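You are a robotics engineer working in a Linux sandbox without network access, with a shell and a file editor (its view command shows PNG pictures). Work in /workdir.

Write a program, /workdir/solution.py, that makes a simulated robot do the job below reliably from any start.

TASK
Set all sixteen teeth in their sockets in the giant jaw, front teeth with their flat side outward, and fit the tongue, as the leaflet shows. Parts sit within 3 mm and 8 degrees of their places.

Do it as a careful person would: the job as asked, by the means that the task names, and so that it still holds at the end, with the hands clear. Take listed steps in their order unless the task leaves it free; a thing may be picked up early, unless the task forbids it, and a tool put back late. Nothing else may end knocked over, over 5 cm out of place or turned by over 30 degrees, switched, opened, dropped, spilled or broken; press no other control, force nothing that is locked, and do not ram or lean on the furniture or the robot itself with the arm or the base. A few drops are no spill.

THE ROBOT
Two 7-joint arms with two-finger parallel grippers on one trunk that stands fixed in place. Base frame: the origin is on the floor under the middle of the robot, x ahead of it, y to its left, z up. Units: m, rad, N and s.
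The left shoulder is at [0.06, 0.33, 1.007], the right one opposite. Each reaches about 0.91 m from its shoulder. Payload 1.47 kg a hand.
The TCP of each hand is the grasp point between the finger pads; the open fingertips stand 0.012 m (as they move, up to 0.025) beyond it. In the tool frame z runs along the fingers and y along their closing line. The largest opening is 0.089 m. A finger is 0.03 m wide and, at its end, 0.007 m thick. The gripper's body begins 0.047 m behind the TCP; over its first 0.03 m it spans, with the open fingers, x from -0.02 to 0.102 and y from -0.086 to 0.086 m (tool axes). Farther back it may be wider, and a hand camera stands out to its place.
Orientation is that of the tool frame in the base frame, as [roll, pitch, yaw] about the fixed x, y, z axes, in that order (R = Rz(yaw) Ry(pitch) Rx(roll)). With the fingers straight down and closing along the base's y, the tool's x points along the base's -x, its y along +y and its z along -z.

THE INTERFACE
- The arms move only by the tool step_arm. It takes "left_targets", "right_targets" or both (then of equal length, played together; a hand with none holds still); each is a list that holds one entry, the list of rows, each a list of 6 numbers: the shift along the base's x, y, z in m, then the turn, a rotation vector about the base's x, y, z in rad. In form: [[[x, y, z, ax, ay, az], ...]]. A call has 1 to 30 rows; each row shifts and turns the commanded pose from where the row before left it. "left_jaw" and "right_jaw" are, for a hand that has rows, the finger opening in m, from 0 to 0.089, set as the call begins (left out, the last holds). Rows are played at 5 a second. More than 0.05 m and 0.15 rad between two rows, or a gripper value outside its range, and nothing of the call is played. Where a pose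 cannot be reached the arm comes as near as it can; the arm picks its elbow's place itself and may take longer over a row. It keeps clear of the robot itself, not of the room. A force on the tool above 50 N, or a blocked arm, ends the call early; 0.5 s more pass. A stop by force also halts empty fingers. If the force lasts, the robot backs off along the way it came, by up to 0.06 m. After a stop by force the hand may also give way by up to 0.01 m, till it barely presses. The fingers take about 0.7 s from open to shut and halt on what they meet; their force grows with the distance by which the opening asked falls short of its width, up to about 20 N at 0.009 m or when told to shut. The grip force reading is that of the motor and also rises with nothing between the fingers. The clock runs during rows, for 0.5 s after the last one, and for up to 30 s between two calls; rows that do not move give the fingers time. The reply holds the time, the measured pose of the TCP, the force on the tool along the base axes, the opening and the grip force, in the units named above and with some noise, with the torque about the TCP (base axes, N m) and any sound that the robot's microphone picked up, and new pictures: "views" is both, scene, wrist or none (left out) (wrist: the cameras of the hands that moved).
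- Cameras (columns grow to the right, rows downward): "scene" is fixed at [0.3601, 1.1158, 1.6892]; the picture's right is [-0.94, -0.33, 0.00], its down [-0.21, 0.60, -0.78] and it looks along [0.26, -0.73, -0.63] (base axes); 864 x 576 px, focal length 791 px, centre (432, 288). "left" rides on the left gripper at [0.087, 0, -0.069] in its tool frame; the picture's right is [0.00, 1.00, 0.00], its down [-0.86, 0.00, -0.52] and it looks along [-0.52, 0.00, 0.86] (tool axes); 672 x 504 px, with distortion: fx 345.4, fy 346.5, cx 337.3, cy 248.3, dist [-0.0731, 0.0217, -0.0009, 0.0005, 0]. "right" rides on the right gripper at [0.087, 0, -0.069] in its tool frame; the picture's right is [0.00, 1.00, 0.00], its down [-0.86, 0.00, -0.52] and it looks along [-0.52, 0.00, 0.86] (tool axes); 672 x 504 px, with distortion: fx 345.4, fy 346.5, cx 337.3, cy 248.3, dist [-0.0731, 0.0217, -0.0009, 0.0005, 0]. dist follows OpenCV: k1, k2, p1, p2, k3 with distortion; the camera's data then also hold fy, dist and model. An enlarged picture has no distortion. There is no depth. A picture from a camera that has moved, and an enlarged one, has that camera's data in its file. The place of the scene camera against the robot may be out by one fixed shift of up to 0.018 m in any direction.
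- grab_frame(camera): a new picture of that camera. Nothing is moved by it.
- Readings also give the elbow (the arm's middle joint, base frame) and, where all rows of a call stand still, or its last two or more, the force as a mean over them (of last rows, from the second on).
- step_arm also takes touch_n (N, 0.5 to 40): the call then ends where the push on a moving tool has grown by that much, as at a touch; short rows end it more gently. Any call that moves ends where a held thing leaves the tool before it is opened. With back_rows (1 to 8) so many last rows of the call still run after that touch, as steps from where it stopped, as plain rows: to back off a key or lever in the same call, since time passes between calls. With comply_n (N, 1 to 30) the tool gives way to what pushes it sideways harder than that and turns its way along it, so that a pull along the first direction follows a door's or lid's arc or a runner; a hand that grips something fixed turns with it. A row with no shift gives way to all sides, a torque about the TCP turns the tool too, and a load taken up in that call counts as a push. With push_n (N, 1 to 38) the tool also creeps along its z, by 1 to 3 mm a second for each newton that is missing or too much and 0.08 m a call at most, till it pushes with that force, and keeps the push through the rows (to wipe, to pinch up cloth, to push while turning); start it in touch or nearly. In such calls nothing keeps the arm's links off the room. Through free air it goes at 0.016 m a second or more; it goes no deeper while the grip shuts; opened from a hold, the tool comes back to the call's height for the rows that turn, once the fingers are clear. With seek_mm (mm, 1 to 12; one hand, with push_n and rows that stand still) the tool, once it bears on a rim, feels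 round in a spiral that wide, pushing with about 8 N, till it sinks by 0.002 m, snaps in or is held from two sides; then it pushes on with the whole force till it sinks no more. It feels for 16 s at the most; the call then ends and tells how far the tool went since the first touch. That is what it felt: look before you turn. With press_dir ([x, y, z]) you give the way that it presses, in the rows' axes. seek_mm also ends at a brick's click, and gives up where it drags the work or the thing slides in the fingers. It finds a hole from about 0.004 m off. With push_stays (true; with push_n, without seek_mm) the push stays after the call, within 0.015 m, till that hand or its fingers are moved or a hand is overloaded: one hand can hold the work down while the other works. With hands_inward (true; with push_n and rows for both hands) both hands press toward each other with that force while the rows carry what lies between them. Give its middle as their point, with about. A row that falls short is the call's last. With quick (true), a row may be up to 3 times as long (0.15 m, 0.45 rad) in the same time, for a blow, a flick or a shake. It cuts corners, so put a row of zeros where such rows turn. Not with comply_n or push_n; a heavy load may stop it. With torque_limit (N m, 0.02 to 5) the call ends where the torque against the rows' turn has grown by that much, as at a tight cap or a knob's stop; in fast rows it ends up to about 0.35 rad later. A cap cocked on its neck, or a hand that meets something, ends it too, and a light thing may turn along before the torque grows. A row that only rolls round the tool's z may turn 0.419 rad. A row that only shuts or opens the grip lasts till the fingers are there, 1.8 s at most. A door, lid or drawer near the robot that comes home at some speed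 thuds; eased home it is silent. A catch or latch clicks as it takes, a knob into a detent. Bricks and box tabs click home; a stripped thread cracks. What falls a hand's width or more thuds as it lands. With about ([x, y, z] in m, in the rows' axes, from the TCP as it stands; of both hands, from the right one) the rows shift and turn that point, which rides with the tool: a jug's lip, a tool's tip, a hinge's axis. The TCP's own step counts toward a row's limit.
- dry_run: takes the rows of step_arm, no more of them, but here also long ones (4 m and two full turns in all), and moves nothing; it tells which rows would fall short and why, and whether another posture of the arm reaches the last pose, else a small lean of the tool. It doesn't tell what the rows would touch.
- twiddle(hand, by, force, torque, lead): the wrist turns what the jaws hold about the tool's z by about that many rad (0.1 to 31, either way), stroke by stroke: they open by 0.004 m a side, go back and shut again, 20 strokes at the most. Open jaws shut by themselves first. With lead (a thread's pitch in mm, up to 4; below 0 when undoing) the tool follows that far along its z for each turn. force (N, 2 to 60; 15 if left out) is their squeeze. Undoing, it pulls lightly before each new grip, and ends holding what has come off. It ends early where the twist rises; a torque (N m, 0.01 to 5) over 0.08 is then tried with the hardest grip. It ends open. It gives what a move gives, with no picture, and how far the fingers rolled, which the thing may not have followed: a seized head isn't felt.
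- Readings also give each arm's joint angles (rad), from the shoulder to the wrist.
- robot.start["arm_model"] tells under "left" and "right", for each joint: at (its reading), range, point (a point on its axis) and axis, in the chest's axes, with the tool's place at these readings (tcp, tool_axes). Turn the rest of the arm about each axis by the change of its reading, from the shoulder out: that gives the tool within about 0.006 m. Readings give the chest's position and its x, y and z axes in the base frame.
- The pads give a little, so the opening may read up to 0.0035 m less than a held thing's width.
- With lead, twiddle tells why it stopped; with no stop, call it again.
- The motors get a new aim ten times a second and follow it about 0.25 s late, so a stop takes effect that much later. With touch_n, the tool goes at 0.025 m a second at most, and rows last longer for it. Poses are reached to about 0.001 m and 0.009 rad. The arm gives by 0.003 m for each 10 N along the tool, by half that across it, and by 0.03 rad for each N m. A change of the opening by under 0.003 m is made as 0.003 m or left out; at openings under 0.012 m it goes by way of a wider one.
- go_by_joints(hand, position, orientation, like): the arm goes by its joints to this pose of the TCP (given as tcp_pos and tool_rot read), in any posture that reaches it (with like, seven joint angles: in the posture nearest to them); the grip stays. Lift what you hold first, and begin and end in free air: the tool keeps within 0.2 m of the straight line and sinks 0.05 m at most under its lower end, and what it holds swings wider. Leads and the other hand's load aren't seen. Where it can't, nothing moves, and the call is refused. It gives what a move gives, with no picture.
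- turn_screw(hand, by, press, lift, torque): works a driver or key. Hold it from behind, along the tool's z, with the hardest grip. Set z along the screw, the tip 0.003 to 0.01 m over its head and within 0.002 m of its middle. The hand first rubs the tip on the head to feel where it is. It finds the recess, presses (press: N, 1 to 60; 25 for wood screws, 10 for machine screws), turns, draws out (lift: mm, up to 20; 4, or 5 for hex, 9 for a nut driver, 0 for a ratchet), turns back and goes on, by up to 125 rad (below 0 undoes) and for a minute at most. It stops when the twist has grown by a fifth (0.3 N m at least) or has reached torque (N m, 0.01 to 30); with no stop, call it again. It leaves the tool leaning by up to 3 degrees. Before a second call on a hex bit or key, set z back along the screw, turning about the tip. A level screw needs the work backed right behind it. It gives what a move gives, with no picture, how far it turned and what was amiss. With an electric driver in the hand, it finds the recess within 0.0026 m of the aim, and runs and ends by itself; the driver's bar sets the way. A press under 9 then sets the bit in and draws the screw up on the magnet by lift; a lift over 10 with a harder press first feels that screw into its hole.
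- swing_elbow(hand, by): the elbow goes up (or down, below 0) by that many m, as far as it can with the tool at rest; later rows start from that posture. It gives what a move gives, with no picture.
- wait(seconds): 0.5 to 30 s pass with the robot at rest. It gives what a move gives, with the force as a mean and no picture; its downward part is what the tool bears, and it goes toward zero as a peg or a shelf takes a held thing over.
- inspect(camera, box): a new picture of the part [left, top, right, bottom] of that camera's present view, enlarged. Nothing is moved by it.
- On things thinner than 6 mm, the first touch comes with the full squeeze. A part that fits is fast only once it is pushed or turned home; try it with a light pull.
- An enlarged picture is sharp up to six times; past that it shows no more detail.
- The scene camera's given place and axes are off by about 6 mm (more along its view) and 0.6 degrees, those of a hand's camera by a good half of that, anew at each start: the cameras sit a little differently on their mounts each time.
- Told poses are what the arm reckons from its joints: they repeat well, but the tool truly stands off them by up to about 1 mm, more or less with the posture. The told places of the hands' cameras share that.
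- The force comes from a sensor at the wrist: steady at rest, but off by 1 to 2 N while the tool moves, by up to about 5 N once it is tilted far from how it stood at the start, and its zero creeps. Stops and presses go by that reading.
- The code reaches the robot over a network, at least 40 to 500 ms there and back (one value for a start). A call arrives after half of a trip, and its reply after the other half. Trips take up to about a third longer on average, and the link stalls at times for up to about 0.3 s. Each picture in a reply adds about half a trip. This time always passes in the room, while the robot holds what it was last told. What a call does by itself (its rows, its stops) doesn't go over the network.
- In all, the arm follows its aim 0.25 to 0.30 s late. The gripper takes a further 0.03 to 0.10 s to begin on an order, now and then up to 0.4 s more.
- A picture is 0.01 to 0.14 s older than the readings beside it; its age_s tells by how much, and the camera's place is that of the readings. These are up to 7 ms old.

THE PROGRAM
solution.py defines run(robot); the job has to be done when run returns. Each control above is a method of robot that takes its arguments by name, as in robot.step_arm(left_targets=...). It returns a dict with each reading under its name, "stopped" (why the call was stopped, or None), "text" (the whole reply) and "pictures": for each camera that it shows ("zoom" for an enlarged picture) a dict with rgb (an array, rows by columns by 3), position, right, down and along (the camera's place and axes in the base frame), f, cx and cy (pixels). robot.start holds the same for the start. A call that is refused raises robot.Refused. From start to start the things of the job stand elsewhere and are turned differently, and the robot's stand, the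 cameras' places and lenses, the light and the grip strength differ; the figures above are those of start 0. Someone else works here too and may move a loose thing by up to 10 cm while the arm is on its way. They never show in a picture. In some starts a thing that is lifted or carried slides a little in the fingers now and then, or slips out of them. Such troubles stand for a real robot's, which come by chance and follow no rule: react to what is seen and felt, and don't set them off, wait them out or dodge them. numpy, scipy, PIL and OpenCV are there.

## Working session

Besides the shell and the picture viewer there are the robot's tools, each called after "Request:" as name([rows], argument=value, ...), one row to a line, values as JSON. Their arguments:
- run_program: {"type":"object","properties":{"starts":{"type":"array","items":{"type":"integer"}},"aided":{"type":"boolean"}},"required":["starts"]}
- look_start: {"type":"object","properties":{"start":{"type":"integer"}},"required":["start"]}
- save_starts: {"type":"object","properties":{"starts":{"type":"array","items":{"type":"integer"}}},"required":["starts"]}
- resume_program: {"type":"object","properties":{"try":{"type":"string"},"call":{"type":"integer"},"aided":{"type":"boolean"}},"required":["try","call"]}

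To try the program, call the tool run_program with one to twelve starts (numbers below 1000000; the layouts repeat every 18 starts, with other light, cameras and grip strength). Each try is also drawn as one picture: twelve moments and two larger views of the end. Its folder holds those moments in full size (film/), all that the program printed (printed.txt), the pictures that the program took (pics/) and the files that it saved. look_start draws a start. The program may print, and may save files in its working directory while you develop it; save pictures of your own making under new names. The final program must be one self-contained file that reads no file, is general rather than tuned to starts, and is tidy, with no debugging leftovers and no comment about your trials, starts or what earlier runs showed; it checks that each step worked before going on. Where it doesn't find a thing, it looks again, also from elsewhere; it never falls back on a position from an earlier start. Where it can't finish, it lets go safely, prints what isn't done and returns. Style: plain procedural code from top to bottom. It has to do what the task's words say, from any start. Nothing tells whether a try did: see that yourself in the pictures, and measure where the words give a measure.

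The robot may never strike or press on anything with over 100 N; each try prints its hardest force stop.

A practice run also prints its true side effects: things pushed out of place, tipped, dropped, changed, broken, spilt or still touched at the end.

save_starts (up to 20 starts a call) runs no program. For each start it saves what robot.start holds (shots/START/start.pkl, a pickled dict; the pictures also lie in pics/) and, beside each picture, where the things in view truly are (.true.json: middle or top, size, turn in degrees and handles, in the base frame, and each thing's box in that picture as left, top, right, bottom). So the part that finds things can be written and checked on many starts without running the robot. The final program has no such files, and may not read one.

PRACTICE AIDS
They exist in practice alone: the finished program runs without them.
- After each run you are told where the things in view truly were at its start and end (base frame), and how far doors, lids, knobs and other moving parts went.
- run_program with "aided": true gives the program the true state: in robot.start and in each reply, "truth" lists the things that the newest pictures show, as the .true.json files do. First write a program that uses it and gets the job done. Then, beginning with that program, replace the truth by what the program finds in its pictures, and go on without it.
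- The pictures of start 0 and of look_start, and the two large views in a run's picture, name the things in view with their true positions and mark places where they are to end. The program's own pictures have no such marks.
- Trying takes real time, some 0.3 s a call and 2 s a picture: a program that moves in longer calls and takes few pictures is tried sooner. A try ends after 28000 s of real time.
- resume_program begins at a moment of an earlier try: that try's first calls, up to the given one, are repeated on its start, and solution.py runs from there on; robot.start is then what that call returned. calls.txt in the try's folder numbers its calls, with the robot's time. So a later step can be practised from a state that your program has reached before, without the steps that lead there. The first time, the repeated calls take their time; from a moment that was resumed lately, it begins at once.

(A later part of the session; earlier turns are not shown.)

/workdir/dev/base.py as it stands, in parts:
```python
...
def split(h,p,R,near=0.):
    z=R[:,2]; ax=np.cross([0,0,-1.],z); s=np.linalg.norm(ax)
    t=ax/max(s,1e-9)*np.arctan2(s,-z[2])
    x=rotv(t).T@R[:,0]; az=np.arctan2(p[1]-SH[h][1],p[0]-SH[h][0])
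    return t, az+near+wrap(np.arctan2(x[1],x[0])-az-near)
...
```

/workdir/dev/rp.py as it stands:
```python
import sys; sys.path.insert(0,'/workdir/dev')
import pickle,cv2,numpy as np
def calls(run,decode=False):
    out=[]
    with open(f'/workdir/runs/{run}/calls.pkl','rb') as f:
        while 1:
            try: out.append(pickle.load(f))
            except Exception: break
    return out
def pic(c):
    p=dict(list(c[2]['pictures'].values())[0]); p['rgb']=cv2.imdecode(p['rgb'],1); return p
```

Request:
run_program(starts=[18,19,21,22,25,28], aided=true)

```text
start 18: the program ran to its end; ended at 1709 s after 913 calls; force stops 0; side effects: none; picture: runs/014_start18/film.png
truly, at the start (base frame, m): giant jaw middle [0.725, 0.124, 0.762], turned -93.0 degrees; incisor tooth middle [0.644, 0.413, 0.772], turned -90.0 degrees; incisor tooth middle [0.704, 0.358, 0.772], turned -90.0 degrees; incisor tooth middle [0.691, -0.164, 0.772], turned -85.0 degrees; incisor tooth middle [0.654, -0.187, 0.767], turned 103.0 degrees; canine tooth middle [0.704, 0.468, 0.774], turned -90.0 degrees; canine tooth middle [0.697, -0.219, 0.774], turned -85.0 degrees; premolar tooth middle [0.644, 0.357, 0.77], turned -90.0 degrees; premolar tooth middle [0.704, 0.303, 0.77], turned -90.0 degrees; premolar tooth middle [0.681, -0.055, 0.77], turned -85.0 degrees; premolar tooth middle [0.746, -0.104, 0.77], turned -85.0 degrees; molar tooth middle [0.644, 0.467, 0.769], turned -90.0 degrees; molar tooth middle [0.885, 0.499, 0.764], turned -21.0 degrees; molar tooth middle [0.704, 0.413, 0.769], turned -90.0 degrees; molar tooth middle [0.686, -0.11, 0.769], turned -85.0 degrees; molar tooth middle [0.751, -0.159, 0.769], turned -85.0 degrees
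truly, at the end (base frame, m): giant jaw middle [0.725, 0.124, 0.762], turned -93.0 degrees; incisor tooth middle [0.644, 0.137, 0.786], turned -107.0 degrees; incisor tooth middle [0.651, 0.102, 0.786], turned -56.0 degrees; incisor tooth middle [0.644, 0.118, 0.786], turned -78.0 degrees; incisor tooth middle [0.653, 0.153, 0.786], turned -129.0 degrees; canine tooth middle [0.665, 0.086, 0.789], turned -40.0 degrees; canine tooth middle [0.669, 0.167, 0.789], turned -145.0 degrees; premolar tooth middle [0.688, 0.178, 0.784], turned -155.0 degrees; premolar tooth middle [0.711, 0.187, 0.784], turned 17.0 degrees; premolar tooth middle [0.684, 0.073, 0.784], turned -30.0 degrees; premolar tooth middle [0.705, 0.063, 0.784], turned 157.0 degrees; molar tooth middle [0.739, 0.194, 0.783], turned -169.0 degrees; molar tooth middle [0.846, 0.578, 0.752], turned -44.0 degrees; molar tooth middle [0.774, 0.199, 0.783], turned -175.0 degrees; molar tooth middle [0.733, 0.053, 0.783], turned -16.0 degrees; molar tooth middle [0.767, 0.045, 0.783], turned 170.0 degrees
Not fitted: 1 x molar

start 19: the program ran to its end; ended at 716 s after 498 calls; force stops 0; side effects: none; picture: runs/014_start19/film.png
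truly, at the start (base frame, m): giant jaw middle [0.74, 0.23, 0.762], turned -90.0 degrees; incisor tooth middle [0.644, 0.513, 0.772], turned -90.0 degrees; incisor tooth middle [0.753, 0.587, 0.772], turned 78.0 degrees; incisor tooth middle [0.62, -0.058, 0.767], turned 139.0 degrees; incisor tooth middle [0.62, 0.093, 0.767], turned 103.0 degrees; canine tooth middle [0.704, 0.568, 0.774], turned -90.0 degrees; canine tooth middle [0.664, -0.11, 0.774], turned -90.0 degrees; premolar tooth middle [0.644, 0.457, 0.77], turned -90.0 degrees; premolar tooth middle [0.704, 0.403, 0.77], turned -90.0 degrees; premolar tooth middle [0.665, 0.055, 0.77], turned -90.0 degrees; premolar tooth middle [0.726, 0.094, 0.751], turned -101.0 degrees; molar tooth middle [0.644, 0.568, 0.769], turned -90.0 degrees; molar tooth middle [0.644, 0.403, 0.769], turned -90.0 degrees; molar tooth middle [0.704, 0.513, 0.769], turned -90.0 degrees; molar tooth middle [0.665, 0.0, 0.769], turned -90.0 degrees; molar tooth middle [0.724, -0.055, 0.769], turned -90.0 degrees
truly, at the end (base frame, m): giant jaw middle [0.74, 0.23, 0.762], turned -90.0 degrees; incisor tooth middle [0.659, 0.221, 0.786], turned -76.0 degrees; incisor tooth middle [0.668, 0.205, 0.786], turned -54.0 degrees; incisor tooth middle [0.667, 0.255, 0.786], turned -127.0 degrees; incisor tooth middle [0.659, 0.239, 0.786], turned -103.0 degrees; canine tooth middle [0.682, 0.27, 0.789], turned -142.0 degrees; canine tooth middle [0.682, 0.19, 0.789], turned -39.0 degrees; premolar tooth middle [0.701, 0.282, 0.784], turned -152.0 degrees; premolar tooth middle [0.723, 0.292, 0.784], turned -159.0 degrees; premolar tooth middle [0.701, 0.178, 0.784], turned -28.0 degrees; premolar tooth middle [0.726, 0.094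, 0.751], turned -101.0 degrees; molar tooth middle [0.751, 0.16, 0.783], turned 166.0 degrees; molar tooth middle [0.751, 0.301, 0.783], turned -166.0 degrees; molar tooth middle [0.786, 0.153, 0.783], turned 172.0 degrees; molar tooth middle [0.786, 0.307, 0.783], turned 8.0 degrees; molar tooth middle [0.821, 0.15, 0.783], turned -2.0 degrees
Not fitted: 1 x premolar

start 21: the program ran to its end; ended at 937 s after 650 calls; force stops 0; side effects: none; picture: runs/014_start21/film.png
truly, at the start (base frame, m): giant jaw middle [0.74, 0.18, 0.762], turned -90.0 degrees; incisor tooth middle [0.644, 0.463, 0.772], turned -90.0 degrees; incisor tooth middle [0.704, 0.408, 0.772], turned -90.0 degrees; incisor tooth middle [0.667, -0.195, 0.767], turned 153.0 degrees; incisor tooth middle [0.758, -0.189, 0.767], turned 16.0 degrees; canine tooth middle [0.704, 0.518, 0.774], turned -90.0 degrees; canine tooth middle [0.66, -0.157, 0.774], turned -90.0 degrees; premolar tooth middle [0.644, 0.407, 0.77], turned -90.0 degrees; premolar tooth middle [0.704, 0.352, 0.77], turned -90.0 degrees; premolar tooth middle [0.66, 0.007, 0.77], turned -90.0 degrees; premolar tooth middle [0.72, -0.048, 0.77], turned -90.0 degrees; molar tooth middle [0.644, 0.518, 0.769], turned -90.0 degrees; molar tooth middle [0.644, 0.353, 0.769], turned -90.0 degrees; molar tooth middle [0.704, 0.463, 0.769], turned -90.0 degrees; molar tooth middle [0.66, -0.047, 0.769], turned -90.0 degrees; molar tooth middle [0.72, -0.102, 0.769], turned -90.0 degrees
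truly, at the end (base frame, m): giant jaw middle [0.74, 0.18, 0.762], turned -90.0 degrees; incisor tooth middle [0.659, 0.189, 0.786], turned -104.0 degrees; incisor tooth middle [0.659, 0.171, 0.786], turned -76.0 degrees; incisor tooth middle [0.667, 0.206, 0.786], turned -127.0 degrees; incisor tooth middle [0.668, 0.155, 0.786], turned -55.0 degrees; canine tooth middle [0.682, 0.22, 0.789], turned -144.0 degrees; canine tooth middle [0.682, 0.14, 0.789], turned -38.0 degrees; premolar tooth middle [0.701, 0.233, 0.784], turned -152.0 degrees; premolar tooth middle [0.723, 0.242, 0.784], turned 21.0 degrees; premolar tooth middle [0.702, 0.128, 0.784], turned -28.0 degrees; premolar tooth middle [0.723, 0.118, 0.784], turned -20.0 degrees; molar tooth middle [0.751, 0.251, 0.783], turned -166.0 degrees; molar tooth middle [0.786, 0.258, 0.783], turned -173.0 degrees; molar tooth middle [0.786, 0.103, 0.783], turned 172.0 degrees; molar tooth middle [0.751, 0.109, 0.783], turned -14.0 degrees; molar tooth middle [0.821, 0.099, 0.783], turned -2.0 degrees
All sixteen teeth and the tongue are in place.

start 22: the program ran to its end; ended at 1149 s after 755 calls; force stops 0; side effects: none; picture: runs/014_start22/film.png
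truly, at the start (base frame, m): giant jaw middle [0.74, 0.18, 0.762], turned -90.0 degrees; incisor tooth middle [0.598, 0.524, 0.746], turned 68.0 degrees; incisor tooth middle [0.708, 0.405, 0.772], turned -90.0 degrees; incisor tooth middle [0.621, -0.19, 0.767], turned -129.0 degrees; incisor tooth middle [0.759, -0.065, 0.767], turned -75.0 degrees; canine tooth middle [0.776, 0.526, 0.774], turned 71.0 degrees; canine tooth middle [0.66, -0.157, 0.774], turned -90.0 degrees; premolar tooth middle [0.648, 0.405, 0.77], turned -90.0 degrees; premolar tooth middle [0.708, 0.35, 0.77], turned -90.0 degrees; premolar tooth middle [0.62, -0.012, 0.765], turned 179.0 degrees; premolar tooth middle [0.72, -0.048, 0.77], turned -90.0 degrees; molar tooth middle [0.648, 0.515, 0.769], turned -90.0 degrees; molar tooth middle [0.648, 0.35, 0.769], turned -90.0 degrees; molar tooth middle [0.708, 0.46, 0.769], turned -90.0 degrees; molar tooth middle [0.66, -0.047, 0.769], turned -90.0 degrees; molar tooth middle [0.72, -0.102, 0.769], turned -90.0 degrees
truly, at the end (base frame, m): giant jaw middle [0.74, 0.18, 0.762], turned -90.0 degrees; incisor tooth middle [0.667, 0.155, 0.786], turned -53.0 degrees; incisor tooth middle [0.668, 0.205, 0.786], turned -127.0 degrees; incisor tooth middle [0.659, 0.189, 0.786], turned -104.0 degrees; incisor tooth middle [0.66, 0.171, 0.786], turned -76.0 degrees; canine tooth middle [0.919, 0.502, 0.748], turned -106.0 degrees; canine tooth middle [0.682, 0.14, 0.789], turned -37.0 degrees; premolar tooth middle [0.722, 0.242, 0.784], turned -160.0 degrees; premolar tooth middle [0.702, 0.127, 0.784], turned -28.0 degrees; premolar tooth middle [0.701, 0.233, 0.784], turned -152.0 degrees; premolar tooth middle [0.723, 0.118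, 0.784], turned -21.0 degrees; molar tooth middle [0.751, 0.11, 0.783], turned 166.0 degrees; molar tooth middle [0.751, 0.25, 0.783], turned -166.0 degrees; molar tooth middle [0.786, 0.103, 0.783], turned 172.0 degrees; molar tooth middle [0.786, 0.258, 0.783], turned 8.0 degrees; molar tooth middle [0.821, 0.261, 0.783], turned 2.0 degrees
Not fitted: 1 x canine

start 25: the program ran to its end; ended at 752 s after 524 calls; force stops 0; side effects: none; picture: runs/014_start25/film.png
truly, at the start (base frame, m): giant jaw middle [0.734, 0.073, 0.762], turned -89.0 degrees; incisor tooth middle [0.644, 0.363, 0.772], turned -90.0 degrees; incisor tooth middle [0.586, 0.384, 0.748], turned -119.0 degrees; incisor tooth middle [0.642, -0.207, 0.772], turned -97.0 degrees; incisor tooth middle [0.715, -0.105, 0.772], turned -97.0 degrees; canine tooth middle [0.704, 0.417, 0.774], turned -90.0 degrees; canine tooth middle [0.635, -0.262, 0.774], turned -97.0 degrees; premolar tooth middle [0.644, 0.307, 0.77], turned -90.0 degrees; premolar tooth middle [0.704, 0.252, 0.77], turned -90.0 degrees; premolar tooth middle [0.655, -0.098, 0.77], turned -97.0 degrees; premolar tooth middle [0.708, -0.16, 0.77], turned -97.0 degrees; molar tooth middle [0.644, 0.417, 0.769], turned -90.0 degrees; molar tooth middle [0.644, 0.252, 0.769], turned -90.0 degrees; molar tooth middle [0.814, 0.423, 0.764], turned -87.0 degrees; molar tooth middle [0.649, -0.152, 0.769], turned -97.0 degrees; molar tooth middle [0.702, -0.214, 0.769], turned -97.0 degrees
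truly, at the end (base frame, m): giant jaw middle [0.734, 0.073, 0.762], turned -89.0 degrees; incisor tooth middle [0.661, 0.047, 0.786], turned -53.0 degrees; incisor tooth middle [0.661, 0.097, 0.786], turned -125.0 degrees; incisor tooth middle [0.653, 0.063, 0.786], turned -75.0 degrees; incisor tooth middle [0.653, 0.081, 0.786], turned -103.0 degrees; canine tooth middle [0.676, 0.032, 0.789], turned -37.0 degrees; canine tooth middle [0.676, 0.113, 0.789], turned -141.0 degrees; premolar tooth middle [0.694, 0.125, 0.784], turned 28.0 degrees; premolar tooth middle [0.716, 0.135, 0.784], turned 21.0 degrees; premolar tooth middle [0.696, 0.021, 0.784], turned 153.0 degrees; premolar tooth middle [0.718, 0.011, 0.784], turned 160.0 degrees; molar tooth middle [0.744, 0.144, 0.783], turned -165.0 degrees; molar tooth middle [0.779, 0.151, 0.783], turned 9.0 degrees; molar tooth middle [0.814, 0.155, 0.783], turned -177.0 degrees; molar tooth middle [0.746, 0.003, 0.783], turned 167.0 degrees; molar tooth middle [0.816, -0.006, 0.783], turned 178.0 degrees
All sixteen teeth and the tongue are in place.

start 28: the program ran to its end; ended at 802 s after 552 calls; force stops 0; side effects: none; picture: runs/014_start28/film.png
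truly, at the start (base frame, m): giant jaw middle [0.727, 0.125, 0.762], turned -89.0 degrees; incisor tooth middle [0.644, 0.413, 0.772], turned -90.0 degrees; incisor tooth middle [0.704, 0.358, 0.772], turned -90.0 degrees; incisor tooth middle [0.591, -0.157, 0.748], turned -103.0 degrees; incisor tooth middle [0.72, -0.042, 0.772], turned -90.0 degrees; canine tooth middle [0.704, 0.468, 0.774], turned -90.0 degrees; canine tooth middle [0.66, -0.207, 0.774], turned -90.0 degrees; premolar tooth middle [0.604, 0.403, 0.765], turned -8.0 degrees; premolar tooth middle [0.704, 0.303, 0.77], turned -90.0 degrees; premolar tooth middle [0.66, -0.042, 0.77], turned -90.0 degrees; premolar tooth middle [0.72, -0.097, 0.77], turned -90.0 degrees; molar tooth middle [0.859, 0.448, 0.752], turned -51.0 degrees; molar tooth middle [0.644, 0.303, 0.769], turned -90.0 degrees; molar tooth middle [0.747, 0.479, 0.769], turned 88.0 degrees; molar tooth middle [0.66, -0.097, 0.769], turned -90.0 degrees; molar tooth middle [0.72, -0.152, 0.769], turned -90.0 degrees
truly, at the end (base frame, m): giant jaw middle [0.727, 0.125, 0.762], turned -89.0 degrees; incisor tooth middle [0.646, 0.114, 0.786], turned -76.0 degrees; incisor tooth middle [0.655, 0.098, 0.786], turned -53.0 degrees; incisor tooth middle [0.653, 0.149, 0.786], turned -126.0 degrees; incisor tooth middle [0.646, 0.132, 0.786], turned -103.0 degrees; canine tooth middle [0.67, 0.084, 0.789], turned -37.0 degrees; canine tooth middle [0.668, 0.164, 0.789], turned -141.0 degrees; premolar tooth middle [0.687, 0.177, 0.784], turned 28.0 degrees; premolar tooth middle [0.709, 0.187, 0.784], turned 21.0 degrees; premolar tooth middle [0.689, 0.071, 0.784], turned -27.0 degrees; premolar tooth middle [0.711, 0.063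, 0.784], turned 160.0 degrees; molar tooth middle [0.807, 0.206, 0.783], turned -177.0 degrees; molar tooth middle [0.736, 0.195, 0.783], turned 15.0 degrees; molar tooth middle [0.772, 0.202, 0.783], turned 9.0 degrees; molar tooth middle [0.739, 0.054, 0.783], turned -13.0 degrees; molar tooth middle [0.808, 0.046, 0.783], turned 178.0 degrees
All sixteen teeth and the tongue are in place.
```

```bash
cd /workdir; N=60 python dev/sm.py 014_start18 014_start19 014_start22
```

```text
== 014_start18
 60 82 SURVEY jaw [724.8 124.5 739.8] -2.7 i100 p97 i96 m95 p95 p94 i93 p92 m92 m92 c92 m90 i89 m87 c83 m73 t73
 200 325 lowered, short 3.3 [0.3, -0.6, 0.4]
 244 397 grip [ 0.3 -1.6 0.3] [-0.2 -0.1 -0.1] 0.74 | true pre d [-0.2 -0.9 1.4] tilt 1 yaw -120
 381 637 grip [0.1 0.1 0. ] [-0.1 0.1 -0. ] 0.35 | true mol d [-2.7 1. 1.7] tilt 4 yaw 81
 394 656 PLAN molar right pinch 2 across 0 deep 8 lean 15>15 5 None lift 1.0
 438 728 PLAN molar left pinch 0 across -8 deep 3.5 lean 59>39 table None lift 1.0
 442 741 FAIL at [0.9 0.5 0.8]
 451 753 PLAN molar left pinch 0 across -4 deep 3.5 lean 52>47 table None lift 1.0
 455 768 FAIL at [0.9 0.5 0.8]
 464 779 PLAN molar left pinch 0 across -4 deep 3.5 lean 45>54 table None lift 1.0
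 467 791 pre mol [885.7 498.9 10.9] tilt 180 yaw 69 sc 0.00/0.00 moved 0.0 0 | true mol d [-39.7 79.2 -11.8] tilt 77 yaw -134
 467 791 FAIL at [0.9 0.5 0.8]
 475 802 look mol [885.7 498.9 10.9] tilt 180 yaw 69 sc -0.04/0.00 moved 0.0 0 | true mol d [-39.7 79.2 -11.8] tilt 77 yaw -134
 482 810 look mol [885.7 498.9 10.9] tilt 180 yaw 69 sc -0.04/0.00 moved 0.0 0 | true mol d [-39.7 79.2 -11.8] tilt 77 yaw -134
 514 844 SURVEY jaw [724.9 124.3 740. ] -2.8 m78 t76
 529 866 PLAN molar left pinch 2 across -8 deep 5.5 lean 43>39 table None lift 1.0
 533 880 FAIL at [0.8 0.6 0.8]
 542 891 look mol [855.3 587.3 14.3] tilt 76 yaw -146 sc 0.65/0.57 moved 0.7 4 | true mol d [-0.8 -0. 0.7] tilt 77 yaw -134
 549 899 PLAN molar left pinch 2 across 8 deep 8 lean 44>39 table None lift 1.0
 553 916 FAIL at [0.9 0.6 0.8]
 562 929 PLAN molar left pinch 2 across -8 deep 8 lean 60>54 table None lift 1.0
 566 944 FAIL at [0.8 0.6 0.8]
 575 955 PLAN molar left pinch 2 across -8 deep 5.5 lean 37>31 table None lift 1.0
 579 972 FAIL at [0.9 0.6 0.8]
 588 984 PLAN molar left pinch 2 across 4 deep 5.5 lean 36>31 table None lift 1.0
 592 1002 FAIL at [0.8 0.6 0.8]
 601 1016 PLAN molar left pinch 2 across -8 deep 8 lean 58>54 table None lift 1.0
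 605 1032 FAIL at [0.8 0.6 0.8]
 614 1043 PLAN molar left pinch 2 across -8 deep 5.5 lean 44>39 table None lift 1.0
 618 1059 FAIL at [0.8 0.6 0.8]
 627 1070 PLAN molar left pinch 2 across 4 deep 5.5 lean 36>31 table None lift 1.0
 631 1088 FAIL at [0.8 0.6 0.8]
 640 1101 PLAN molar left pinch 2 across -8 deep 8 lean 58>54 table None lift 1.0
 644 1117 FAIL at [0.8 0.6 0.8]
 653 1129 PLAN molar left pinch 2 across -8 deep 5.5 lean 38>31 table None lift 1.0
 657 1149 FAIL at [0.9 0.6 0.8]
 666 1160 PLAN molar left pinch 2 across 8 deep 5.5 lean 38>31 table None lift 1.0
 670 1181 FAIL at [0.9 0.6 0.8]
 679 1194 PLAN molar left pinch 2 across -8 deep 8 lean 59>54 table None lift 1.0
 683 1214 FAIL at [0.8 0.6 0.8]
 692 1225 PLAN molar left pinch 2 across -8 deep 8 lean 42>39 table None lift 1.0
 696 1245 FAIL at [0.9 0.6 0.8]
 705 1257 PLAN molar left pinch 2 across 8 deep 8 lean 44>39 table None lift 1.0
 709 1276 FAIL at [0.9 0.6 0.8]
 768 1372 PLAN molar left pinch 2 across -8 deep 8 lean 57>54 table None lift 1.0
 772 1392 FAIL at [0.8 0.6 0.8]
 781 1404 PLAN molar left pinch 2 across -8 deep 8 lean 38>31 table None lift 1.0
 785 1424 FAIL at [0.9 0.6 0.8]
 794 1434 PLAN molar left pinch 2 across 4 deep 5.5 lean 36>31 table None lift 1.0
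 798 1455 FAIL at [0.8 0.6 0.8]
 814 1477 PLAN molar left pinch 2 across -8 deep 8 lean 58>54 table None lift 1.0
 818 1498 FAIL at [0.8 0.6 0.8]
 827 1510 PLAN molar left pinch 2 across -8 deep 8 lean 44>39 table None lift 1.0
 831 1530 FAIL at [0.9 0.6 0.8]
 840 1541 PLAN molar left pinch 2 across 4 deep 5.5 lean 36>31 table None lift 1.0
 844 1563 FAIL at [0.8 0.6 0.8]
 853 1576 PLAN molar left pinch 2 across -8 deep 8 lean 58>54 table None lift 1.0
 857 1595 FAIL at [0.8 0.6 0.8]
 866 1608 PLAN molar left pinch 2 across -8 deep 5.5 lean 37>31 table None lift 1.0
 870 1627 FAIL at [0.9 0.6 0.8]
== 014_start19
 60 68 SURVEY jaw [739.3 230.2 740.2] 0.1 i98 m95 i95 c93 p93 p91 m91 i89 p88 m84 m83 p82 m82 i82 c77 m76 t73
 380 540 PLAN molar left pinch 1 across -8 deep 8 lean 53>52 jaw 14 lift 1.0
 389 560 seat jaw [-0.2 0.8 -0. ] 0.47 50
 497 713 sits 4 [ 0.9 0.4 -0.7] [0. 0.9 3.2] 0.49 119
 498 716 END cpu 31
== 014_start22
 60 73 SURVEY jaw [739.2 179.3 740.5] -0.1 c97 m97 p96 m95 i94 p93 i93 m92 m86 p86 m86 m84 p84 i84 c82 i78 t77
 91 124 sits 0 [-0.6 0.1 4.3] [-0.7 -0.9 -2.5] 0.57 32
 152 212 PLAN incisor left pinch 1 across -11 deep 3.5 lean 58>23 4 None lift 1.0
 153 217 FLY left 0.2 mm 0.2 deg [-1.1 0.5 0.5 1.9 1. 1.1 -2.4] [-0.8 0.5 0. 2. 0. 0.8 -1.9] None
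 156 222 FAIL at [0.6 0.5 0.8]
 165 233 PLAN incisor left pinch 1 across 8 deep 3.5 lean 10>2 table None lift 1.0
 185 273 look inc [569.1 53.2 7.7] tilt 84 yaw 61 sc 1.09/0.93 moved 4.3 21 | true inc d [ 1.6 0.9 -0.4] tilt 84 yaw -12
 230 352 stopped stopped in row 1 (left hand): the held thing left the tool; the commanded pose is now the measured one
 230 352 FAIL at [0.7 0.2 0.8]
 230 352 LOST
 263 383 SURVEY jaw [739.4 179.3 740.1] -0.1 p99 m94 m93 p92 m90 p89 m89 i88 p86 m84 m84 t81 c80
 285 419 PLAN canine left pinch 2 across -11 deep 5.5 lean 35>47 table None lift 1.0
 292 438 stopped stopped in row 5 (left hand): the held thing left the tool; the commanded pose is now the measured one
 292 438 FAIL at [0.6 0.3 0.8]
 292 438 LOST
 325 467 SURVEY jaw [739.4 179.1 740.1] -0.1 m98 p96 m94 m92 i91 p90 c89 m88 p88 p86 t85 m83 m83
 568 857 PLAN molar right pinch 0 across 0 deep 8 lean 15>15 5 None lift 1.0
 662 997 PLAN incisor right pinch 6 across -11 deep 3.5 lean 2>68 table None lift 1.0
 684 1044 PLAN incisor left pinch 2 across 8 deep 5.5 lean 44>38 4 None lift 1.0
 693 1061 grip [0.3 0.5 0.2] [-0. 0.1 -0. ] 0.38 | true inc d [-0.7 1.2 -0.4] tilt 2 yaw -174
 705 1077 PLAN incisor left pinch 1 across 8 deep 5.5 lean 15>15 jaw 3 lift 8.0
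 719 1099 sits 3 [ 0.2 -0.2 1.7] [0.2 0.2 1.1] 0.34 7
 755 1149 END cpu 88
cal 0.53/0.57/0.66 | look_tooth -0.04/0.95/1.11 | pre_tooth 0.00/0.97/0.99 | dw -1.10/-0.30/0.40 | seat 0.47/0.79/0.91 | seatshift 0.10/0.63/1.33 | grip 0.35/0.65/0.81 | gripshift 0.14/0.82/1.66 | short -1.10/0.20/3.30 | sits 0.34/0.72/0.99 | sitsshift 0.14/0.70/4.34 | look_ton 0.81/0.88/0.89 | pre_ton 0.94/0.95/0.95 | sitsT 0.53/0.63/0.91 | check 0.76/0.79/0.80
```

```bash
cd /workdir; N=30 python dev/sm.py 014_start21 014_start25 014_start28
```

```text
== 014_start21
 60 68 SURVEY jaw [740.5 181.4 739.3] 0.1 p91 c91 m90 m90 p90 m88 p88 p88 m87 m86 i85 i85 i85 m84 c82 i79 t76
 96 127 FAIL at [ 0.7 -0.2 0.8]
 110 148 FAIL at [ 0.7 -0.2 0.8]
 128 176 grip [-0.2 -0.5 -0.3] [ 0.1 -0.1 0.2] 0.39 | true inc d [0.9 0.9 2. ] tilt 1 yaw 142
 133 184 sits 2 [0.4 0.5 2.7] [-0.4 0.4 0.2] 0.98 31
 134 185 SHORT right 4.3 mm 0.6 deg [663.3 200.5 900. ] lean 45 stretch 578 [ 0.4 0.9 0.5 1.3 -0.3 0.2 -0.1]
 172 237 PLAN incisor right pinch 1 across -8 deep 5.5 lean 15>15 5 None lift 1.0
 217 307 look can [ 660.7 -152.8 46.6] tilt 6 yaw 179 sc 0.89/0.91 moved 3.6 7 | true can d [-0.7 -0.8 1.4] tilt 6 yaw -180
 313 451 stopped stopped in row 13 (left hand): the held thing left the tool; the commanded pose is now the measured one
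 313 451 FAIL at [0.7 0.2 0.8]
 313 451 LOST
 346 479 SURVEY jaw [740.2 181.3 740. ] 0.1 m93 m91 m85 m84 m81 p79 m79 t77 i51
 354 495 look pre [674.2 284.4 10.4] tilt 80 yaw 123 sc 0.80/0.64 moved 5.9 135 | true pre d [-0.6 -1.5 0.9] tilt 80 yaw -42
 372 522 grip [ 0.8 -1.5 1. ] [-0.2 -0. -0.1] 0.65 | true pre d [-1.2 -2.9 1. ] tilt 3 yaw -111
 385 538 PLAN premolar left pinch 3 across 4 deep 3.5 lean 2>2 table None lift 1.0
 405 575 PLAN premolar left pinch 1 across -8 deep 5.5 lean 7>75 jaw 8 lift 11.0
 518 745 PLAN molar right pinch 0 across 0 deep 8 lean 8>7 5 None lift 1.0
 549 795 grip [ 0.9 -0.2 1.2] [0.1 0.1 0.2] 0.60 | true mol d [-36.5 -2.4 -60.7] tilt 0 yaw 97
 572 834 seat jaw [ 0.1 1. -0. ] 0.54 36
 573 834 grip [ 0.8 -0.5 1.3] [ 0.1 -0. -0.2] 0.53 | true mol d [-1.4 -2.4 -0.7] tilt 2 yaw -92
 591 860 gripped 46.0 of 47.6 [0.2, 0.3, -0.9]
 594 868 seat jaw [-0.2 -2.5 0. ] 0.69 58
 600 875 sits 16 [ 1.2 0.5 -2.8] [-0.1 1.5 -0.2] 0.80 32
 649 934 sits 3 [-0.8 0.1 -1.7] [-0. -0.7 -1.3] 0.75 57
 650 937 END cpu 38
== 014_start25
 60 71 SURVEY jaw [734.3 73.2 740.5] 0.8 i101 p94 m93 p90 m90 m88 p88 i87 c86 i86 m85 i84 p83 m82 c77 m76 t70
 85 111 grip [-0.8 -1.3 -0.8] [0.3 0.1 0.1] 0.63 | true inc d [-0.5 0.1 0.3] tilt 1 yaw -164
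 145 194 PLAN incisor left pinch 2 across -11 deep 5.5 lean 67>15 4 None lift 1.0
 146 198 FLY left 0.3 mm 0.3 deg [-0.6 0.5 -0. 2.3 -1.3 -1.1 0.4] [-0.5 0.2 0. 2.6 0. -0.6 -0.9] None
 175 242 grip [ 0. -1.2 0.1] [-0.7 -0. 0.5] 0.61 | true inc d [ 0.4 -0.5 0.5] tilt 5 yaw 147
 424 612 grip [0.7 0.9 1.1] [0.1 0. 0.1] 0.65 | true mol d [-0.9 1.1 -0.1] tilt 3 yaw 89
 438 630 PLAN molar left pinch 2 across 0 deep 8 lean 22>23 4 None lift 1.0
 495 714 sits 16 [ 0.5 0.7 -1.9] [-0.7 0.5 -0.4] 0.86 32
 524 752 END cpu 20
== 014_start28
 60 68 SURVEY jaw [726.5 123.5 740.4] 0.8 p101 m99 c97 c95 i94 m93 i92 p92 p91 p90 m90 i90 i89 m89 m87 m83 t78
 149 192 PLAN incisor left pinch 2 across -11 deep 8 lean 67>15 4 None lift 1.0
 151 198 FLY left 0.7 mm 0.1 deg [ 1.8 1.2 -1. 1.8 1.1 -0.2 0.1] [ 0.9 0.6 0. 2. 0. -0.5 0.7] None
 226 309 grip [-0.2 2. 0.1] [ 0.8 -0.2 -0.3] 0.70 | true can d [0.4 1.1 0.1] tilt 2 yaw -128
 317 442 grip [0.9 0.9 1.2] [ 0.1 -0. 0.2] 0.64 | true pre d [-1.8 1.1 -1.1] tilt 1 yaw 71
 392 556 sits 13 [-0.4 -1.2 1.7] [ 1.5 -0.4 0.4] 0.99 27
 414 589 sits 15 [-0.9 -0.7 1.4] [ 0.9 -1. -0.6] 0.99 27
 445 632 PLAN molar left pinch 2 across -8 deep 8 lean 36>31 table None lift 1.0
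 454 657 grip [1.1 0.4 1.4] [-0. 0. 0.1] 0.51 | true mol d [-0. 0.6 0.2] tilt 81 yaw 90
 466 674 PLAN molar left pinch 2 across 4 deep 5.5 lean 26>53 4 None lift 5.0
 552 801 END cpu 27
cal 0.49/0.52/0.64 | look_tooth 0.80/0.96/1.11 | pre_tooth 0.74/0.98/0.99 | dw -1.60/-0.30/0.40 | seat 0.54/0.80/0.96 | seatshift 0.10/0.64/2.51 | grip 0.39/0.66/0.87 | gripshift 0.20/1.02/2.01 | short -1.00/0.00/2.70 | sits 0.54/0.76/0.99 | sitsshift 0.22/0.69/3.09 | look_ton 0.67/0.76/0.92 | pre_ton 0.92/0.94/0.95 | sitsT 0.53/0.71/0.86 | check 0.73/0.75/0.76
```

View /workdir/runs/014_start18/film.png

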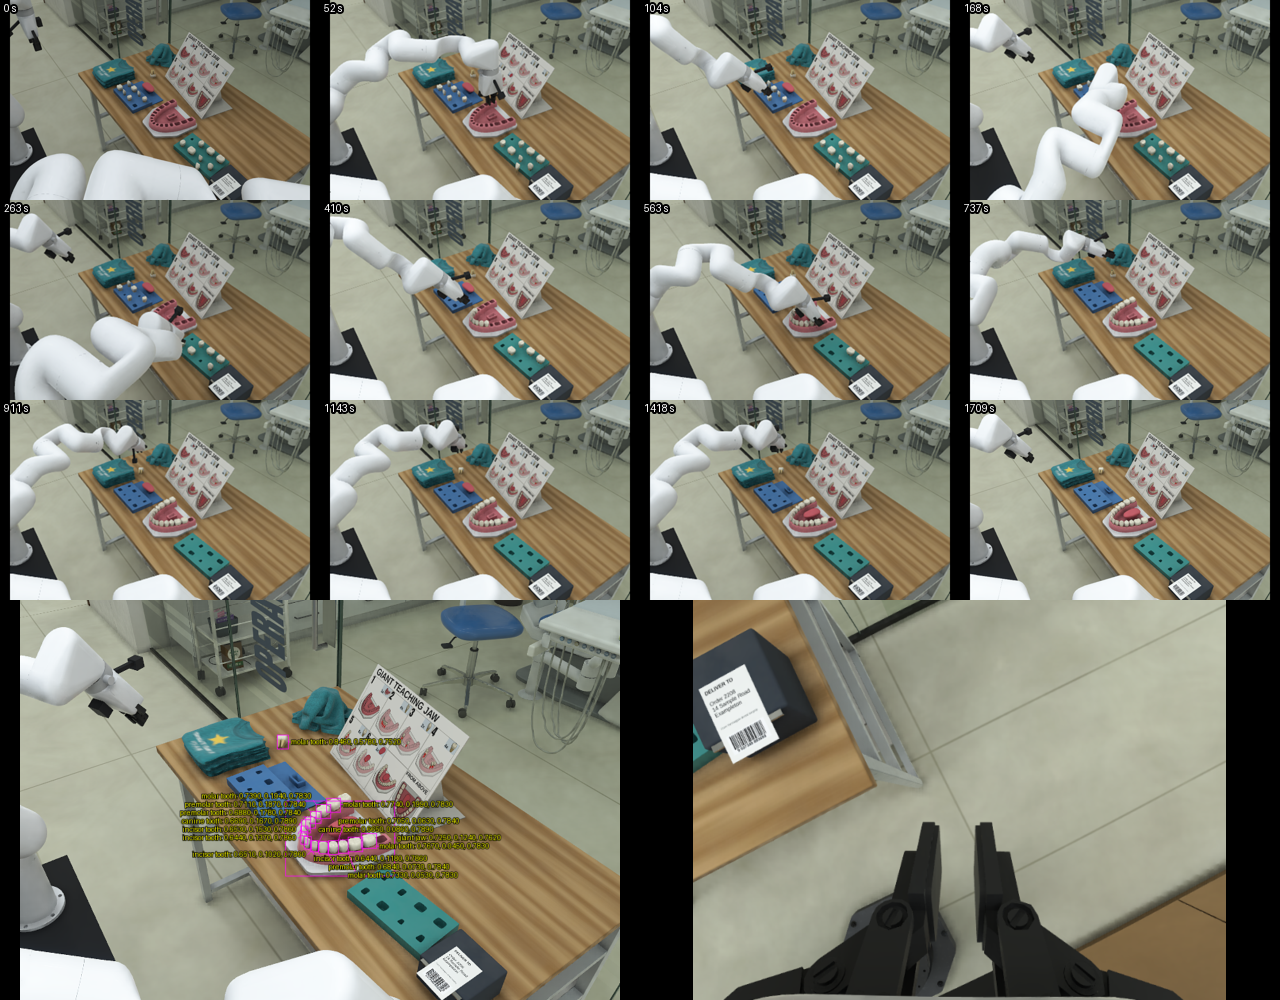

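```bash
cd /workdir; sed -n '/^ 43[0-9] /,/^ 56[0-9] /p' runs/014_start18/log.txt | cut -c1-200 | head -50; cd dev; python t7.py 014_start22 014_start21
```

```text
 430   718 sits 14 [-0.2 -0.1  0.8] [ 0.1 -0.3  0.3] 0.99 27
 438   728 look mol [885.8 499.   11.1] tilt 178 yaw 69 sc 0.77/0.73 moved 0.4 1 | true mol d [-0.9  0.5  0. ] tilt 179 yaw -111
 438   728 plan cost 21.3
 438   728 PLAN molar left pinch 0 across -8 deep 3.5 lean 59>39 table None lift 1.0
 441   739 pre mol [885.4 499.5  11.7] tilt 178 yaw 69 sc 1.01/0.99 moved 1.0 0 | true mol d [-0.5 -0.1 -0.7] tilt 179 yaw -111
 442   741 stopped stopped in row 5 (left hand): the force on the tool changed by as much as was asked; the commanded pose now lies on the row's line, as far along as the tool got
 442   741 FAIL at [0.9 0.5 0.8]
 451   753 look mol [885.7 499.1  10.9] tilt 179 yaw 69 sc 0.72/0.67 moved 0.3 1 | true mol d [-0.8 -0.   0.2] tilt 179 yaw -111
 451   753 plan cost 25.3
 451   753 PLAN molar left pinch 0 across -4 deep 3.5 lean 52>47 table None lift 1.0
 454   766 pre mol [885.7 499.5  11.8] tilt 180 yaw 69 sc 1.04/0.99 moved 1.0 0 | true mol d [-0.8 -0.5 -0.7] tilt 179 yaw -111
 455   768 stopped stopped in row 7 (left hand): the force on the tool changed by as much as was asked; the commanded pose now lies on the row's line, as far along as the tool got
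 455   768 FAIL at [0.9 0.5 0.8]
 464   779 look mol [885.7 498.9  10.9] tilt 180 yaw 69 sc 0.78/0.71 moved 0.4 2 | true mol d [-0.7  0.2  0.2] tilt 179 yaw -111
 464   779 plan cost 26.3
 464   779 PLAN molar left pinch 0 across -4 deep 3.5 lean 45>54 table None lift 1.0
 467   791 pre mol [885.7 498.9  10.9] tilt 180 yaw 69 sc 0.00/0.00 moved 0.0 0 | true mol d [-39.7  79.2 -11.8] tilt 77 yaw -134
 467   791 FAIL at [0.9 0.5 0.8]
 472   799 SHORT left 2.0 mm 0.5 deg [723.6 466.2 908.2] lean 38 stretch 468 [-0.2  0.4  0.   1.9 -0.   0.1  0. ]
 475   802 look mol [885.7 498.9  10.9] tilt 180 yaw 69 sc -0.04/0.00 moved 0.0 0 | true mol d [-39.7  79.2 -11.8] tilt 77 yaw -134
 482   810 look mol [885.7 498.9  10.9] tilt 180 yaw 69 sc -0.04/0.00 moved 0.0 0 | true mol d [-39.7  79.2 -11.8] tilt 77 yaw -134
 514   844 SURVEY jaw [724.9 124.3 740. ] -2.8 trays [(array([ 719. , -134.6]), 5), (array([675.5, 385.1]), 0)] m78 t76
 522   858 look mol [855.2 587.3  14.5] tilt 77 yaw -156 sc 0.74/0.66 moved 0.4 2 | true mol d [-0.6 -0.   0.3] tilt 77 yaw -134
 529   866 look mol [855.4 587.1  13.7] tilt 78 yaw -158 sc 0.74/0.66 moved 0.9 1 | true mol d [-0.8  0.2  1.1] tilt 77 yaw -134
 529   866 plan cost 24.2
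 529   866 PLAN molar left pinch 2 across -8 deep 5.5 lean 43>39 table None lift 1.0
 532   877 pre mol [855.3 587.9  14.4] tilt 77 yaw -157 sc 0.94/0.88 moved 1.0 1 | true mol d [-0.8 -0.6  0.5] tilt 77 yaw -134
 533   880 stopped stopped in row 7 (left hand): the force on the tool changed by as much as was asked; the commanded pose now lies on the row's line, as far along as the tool got
 533   880 FAIL at [0.8 0.6 0.8]
 542   891 look mol [855.3 587.3  14.3] tilt 76 yaw -146 sc 0.65/0.57 moved 0.7 4 | true mol d [-0.8 -0.   0.7] tilt 77 yaw -134
 549   899 look mol [855.4 587.7  14.4] tilt 76 yaw -155 sc 0.70/0.61 moved 0.8 2 | true mol d [-1.2 -0.2  0.7] tilt 77 yaw -134
 549   899 plan cost 25.3
 549   899 PLAN molar left pinch 2 across 8 deep 8 lean 44>39 table None lift 1.0
 552   913 pre mol [855.1 587.6  14.3] tilt 76 yaw -154 sc 0.80/0.71 moved 0.3 0 | true mol d [-0.8 -0.1  0.8] tilt 77 yaw -134
 553   916 stopped stopped in row 7 (left hand): the force on the tool changed by as much as was asked; the commanded pose now lies on the row's line, as far along as the tool got
 553   916 FAIL at [0.9 0.6 0.8]
 562   929 look mol [855.3 587.6  14.9] tilt 75 yaw -151 sc 0.75/0.66 moved 0.7 1 | true mol d [-1.1 -0.1  0.4] tilt 77 yaw -134

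82 inc l tilt0 down[-4.  0.  9.]: 5s [-1.  1.  0.] t1
111 inc l tilt0 down[-0.  0. 10.]: 5s [-0. -2. -0.] t2
135 inc l tilt0 down[-6. -0.  8.]: 5s [-0.  0. -1.] t1
170 inc l tilt83 down[ 0.  2. 10.]: 6s [ 1. -2. -0.] t84
205 can r tilt0 down[-4. -0.  9.]: 6s [ 0.  1. -0.] t1
228 can l tilt0 down[ 3. -0. 10.]: DROP@230 stopped in row 1 (left hand): the held thing left the tool; the commanded pose is now the measured one
290 can l tilt92 down[-6. -0.  8.]: DROP@292 stopped in row 5 (left hand): the held thing left the tool; the commanded pose is now the measured one
368 pre l tilt0 down[ 0. -0. 10.]: 5s [-0. -0. -0.] t1
390 pre l tilt0 down[-0. -0. 10.]: 6s [-0. -1.  0.] t1
412 pre l tilt0 down[-1.  0. 10.]: 6s [-0. -0. -0.] t3
436 pre l tilt0 down[-5.  0.  9.]: 6s [ 1. -1.  1.] t1
458 mol l tilt0 down[-1.  0. 10.]: 6s [-1. -1. -1.] t3
480 mol l tilt0 down[-3. -0. 10.]: 7s [-1. -1. -1.] t1
504 mol l tilt0 down[-4. -0.  9.]: 7s [ 1. -0.  0.] t1
526 mol l tilt0 down[-4.  0.  9.]: 7s [-1. -1.  0.] t3
550 mol l tilt0 down[-7. -0.  7.]: 8s [-0. -0. -0.] t2
573 inc r tilt84 down[-3.  0. 10.]: 4s [-121.   60.   28.] t84
595 inc l tilt84 down[-5.  0.  9.]: 7s [ 36. -79.  63.] t0
617 can l tilt82 down[-3. -2.  9.]: 7s [ -81. -209.  -20.] t0
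668 inc r tilt84 down[ 0.  0. 10.]: 8s [ 0. -2.  1.] t81
689 inc l tilt82 down[ 7. -1.  7.]: 8s [-0. -1.  1.] t2
710 inc l tilt0 down[ 3.  0. 10.]: 5s [-0.  1. -1.] t3

73 inc l tilt0 down[ 0.  0. 10.]: 5s [-0. -0. -0.] t1
124 inc r tilt0 down[-7. -0.  7.]: 7s [ 2. -2.  0.] t1
154 inc l tilt0 down[-0.  0. 10.]: 5s [ 0. -1. -0.] t3
177 inc r tilt0 down[-2. -0. 10.]: 7s [-0. -1. -0.] t2
199 inc l tilt0 down[-4.  0.  9.]: 5s [-1.  1.  1.] t1
223 can l tilt6 down[-5. -0.  9.]: 6s [1. 1. 1.] t1
245 can l tilt0 down[ 0. -0. 10.]: 5s [-1.  1. -2.] t0
267 pre l tilt0 down[-0.  0. 10.]: 5s [ 1.  1. -0.] t0
289 pre l tilt0 down[-2.  0. 10.]: 5s [-0. -0.  0.] t2
311 pre l tilt0 down[-1. -0. 10.]: DROP@313 stopped in row 13 (left hand): the held thing left the tool; the commanded pose is now the measured one
368 pre l tilt0 down[-6.  0.  8.]: 6s [-0.  1.  1.] t3
390 pre l tilt80 down[-0.  0. 10.]: 4s [-1. -1.  1.] t81
410 pre l tilt80 down[ 1.  1. 10.]: 6s [-1.  1.  0.] t1
432 mol l tilt0 down[-1. -0. 10.]: 6s [ 2.  2. -1.] t1
454 mol l tilt0 down[-3. -0. 10.]: 6s [ 1.  1. -1.] t0
478 mol l tilt0 down[-4.  0.  9.]: 6s [-1.  1.  0.] t1
500 mol l tilt0 down[-4.  0.  9.]: 7s [ 2.  1. -1.] t3
523 mol r tilt0 down[-1. -0. 10.]: 4s [-118.   60.   46.] t0
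545 mol l tilt0 down[-4.  0.  9.]: 7s [-109.   60.   23.] t0
569 mol l tilt0 down[-7.  0.  7.]: 8s [-2.  1.  1.] t2
591 mol l tilt0 down[-1. -3. 10.]: 8s [194.   8. 109.] t0
```

```bash
cd /workdir/dev; cat > show.py <<'E'
from rp import *
import sys
np.set_printoptions(suppress=True,linewidth=220,precision=3)
run=sys.argv[1]; C=calls(run)
for rng in sys.argv[2:]:
    a,b=(map(int,rng.split('-')) if '-' in rng else (int(rng),)*2)
    for i in range(a,b+1):
        n,A,r=C[i]
        h=A.get('hand') or A.get('camera') or ('left' if 'left_targets' in A else 'right')
        rows=np.array(A[h+'_targets'][0]) if n=='step_arm' else None
        s=f"{i} {n[:5]} {h[0]} t{r.get('time',0):.1f} "
        if rows is not None: s+=f"n{len(rows)} sum{rows.sum(0)[:3]*1e3} jaw {A.get(h+'_jaw')} touch {A.get('touch_n')} "
        if h+'_tcp_pos' in r: s+=f"p{np.array(r[h+'_tcp_pos'])*1e3} F{r[h+'_wrist_force']} w{r[h+'_gripper_width']} q{np.round(r[h+'_joint angles'],2)} {(r['stopped'] or '')[:40]}"
        for k in r:
            if 'sound' in k and r[k]: s+=' SOUND '+str(r[k])
        print(s)
E
python show.py 014_start18 439-443 453-456 465-467 530-534 550-554
```

```text
439 go_by l t737.4 p[871.9 502.3 900.8] F[0.5, -0.1, -0.7] w0.0147 q[-0.71  1.13  0.78  1.16  0.29  0.25 -1.23] 
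440 step_ l t739.1 n4 sum[  0.203  -0.211 -90.363] jaw 0.0376 touch None p[872.4 501.9 809.6] F[0.3, -0.1, -0.2] w0.0376 q[-0.7   1.34  0.84  1.08  0.26  0.19 -1.35] 
441 inspe l t0.0 
442 step_ l t741.3 n12 sum[  0.144   1.992 -39.118] jaw None touch 3 p[872.7 503.3 806.6] F[0.0, 0.0, -0.7] w0.0376 q[-0.69  1.34  0.83  1.06  0.26  0.2  -1.34] stopped in row 5 (left hand): the force 
443 step_ l t742.6 n2 sum[-0.298 -0.79  39.991] jaw None touch None p[871.8 502.2 845.9] F[0.3, -0.1, -0.6] w0.0376 q[-0.71  1.25  0.81  1.13  0.27  0.21 -1.29] 
453 step_ l t765.7 n4 sum[ -0.536   1.486 -91.385] jaw 0.0376 touch None p[872.2 506.1 809.1] F[0.2, -0.1, -0.5] w0.0376 q[-0.56  1.26  0.58  0.98  0.37  0.36 -1.23] 
454 inspe l t0.0 
455 step_ l t768.4 n12 sum[  0.477  -1.476 -40.388] jaw None touch 3 p[872.9 504.4 795.2] F[0.3, 0.0, -0.7] w0.0376 q[-0.56  1.3   0.59  0.94  0.38  0.37 -1.24] stopped in row 7 (left hand): the force 
456 step_ l t769.6 n2 sum[ 0.28   0.728 39.992] jaw None touch None p[873.3 505.2 835.8] F[0.5, 0.2, -0.7] w0.0376 q[-0.57  1.21  0.57  0.99  0.38  0.39 -1.18] 
465 go_by l t789.4 p[874.5 503.1 900.4] F[0.2, -0.2, -0.8] w0.0147 q[-0.46  1.09  0.37  0.9   0.31  0.59 -0.96] 
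466 step_ l t791.0 n4 sum[ -0.315  -0.226 -90.14 ] jaw 0.0376 touch None p[873.7 502.8 809.9] F[0.0, -0.1, -0.8] w0.0376 q[-0.47  1.25  0.41  0.88  0.33  0.48 -1.06] 
467 inspe l t0.0 
530 go_by l t875.4 p[847.5 586.6 900.1] F[0.2, -0.8, -0.9] w0.0147 q[-0.11  1.01 -0.29  1.03 -0.2   0.46  0.8 ] 
531 step_ l t877.1 n4 sum[ -0.765  -0.138 -87.284] jaw 0.0418 touch None p[846.3 587.  812.3] F[0.4, 0.1, -0.6] w0.0416 q[-0.1   1.16 -0.34  1.02 -0.2   0.34  0.89] 
532 inspe l t0.0 
533 step_ l t879.8 n12 sum[  2.964  -2.654 -39.362] jaw None touch 3 p[847.2 586.4 801.2] F[0.2, -0.3, -0.4] w0.0416 q[-0.11  1.18 -0.32  1.02 -0.19  0.3   0.88] stopped in row 7 (left hand): the force 
534 step_ l t881.1 n2 sum[-3.482  3.347 39.707] jaw None touch None p[842.9 589.4 840.5] F[0.2, -0.3, -0.9] w0.0416 q[-0.11  1.09 -0.31  1.08 -0.19  0.33  0.85] 
550 go_by l t911.1 p[847.9 588.1 900. ] F[0.3, -0.4, -0.6] w0.0147 q[-0.09  1.02 -0.33  1.04 -0.23  0.44 -2.26] 
551 step_ l t912.9 n4 sum[ -0.218  -0.362 -88.46 ] jaw 0.0418 touch None p[847.5 587.5 811.8] F[0.4, -0.3, -0.6] w0.0416 q[-0.09  1.17 -0.36  1.02 -0.25  0.32 -2.17] 
552 inspe l t0.0 
553 step_ l t915.6 n11 sum[  3.091  -2.585 -40.173] jaw None touch 3 p[848.6 587.  796.5] F[0.2, -0.3, -0.3] w0.0416 q[-0.09  1.22 -0.36  0.98 -0.26  0.32 -2.16] stopped in row 7 (left hand): the force 
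554 step_ l t917.1 n3 sum[-2.69   2.455 39.834] jaw None touch None p[845.6 588.9 836.7] F[0.0, 0.0, -0.9] w0.0416 q[-0.09  1.12 -0.34  1.04 -0.27  0.35 -2.19] 
```

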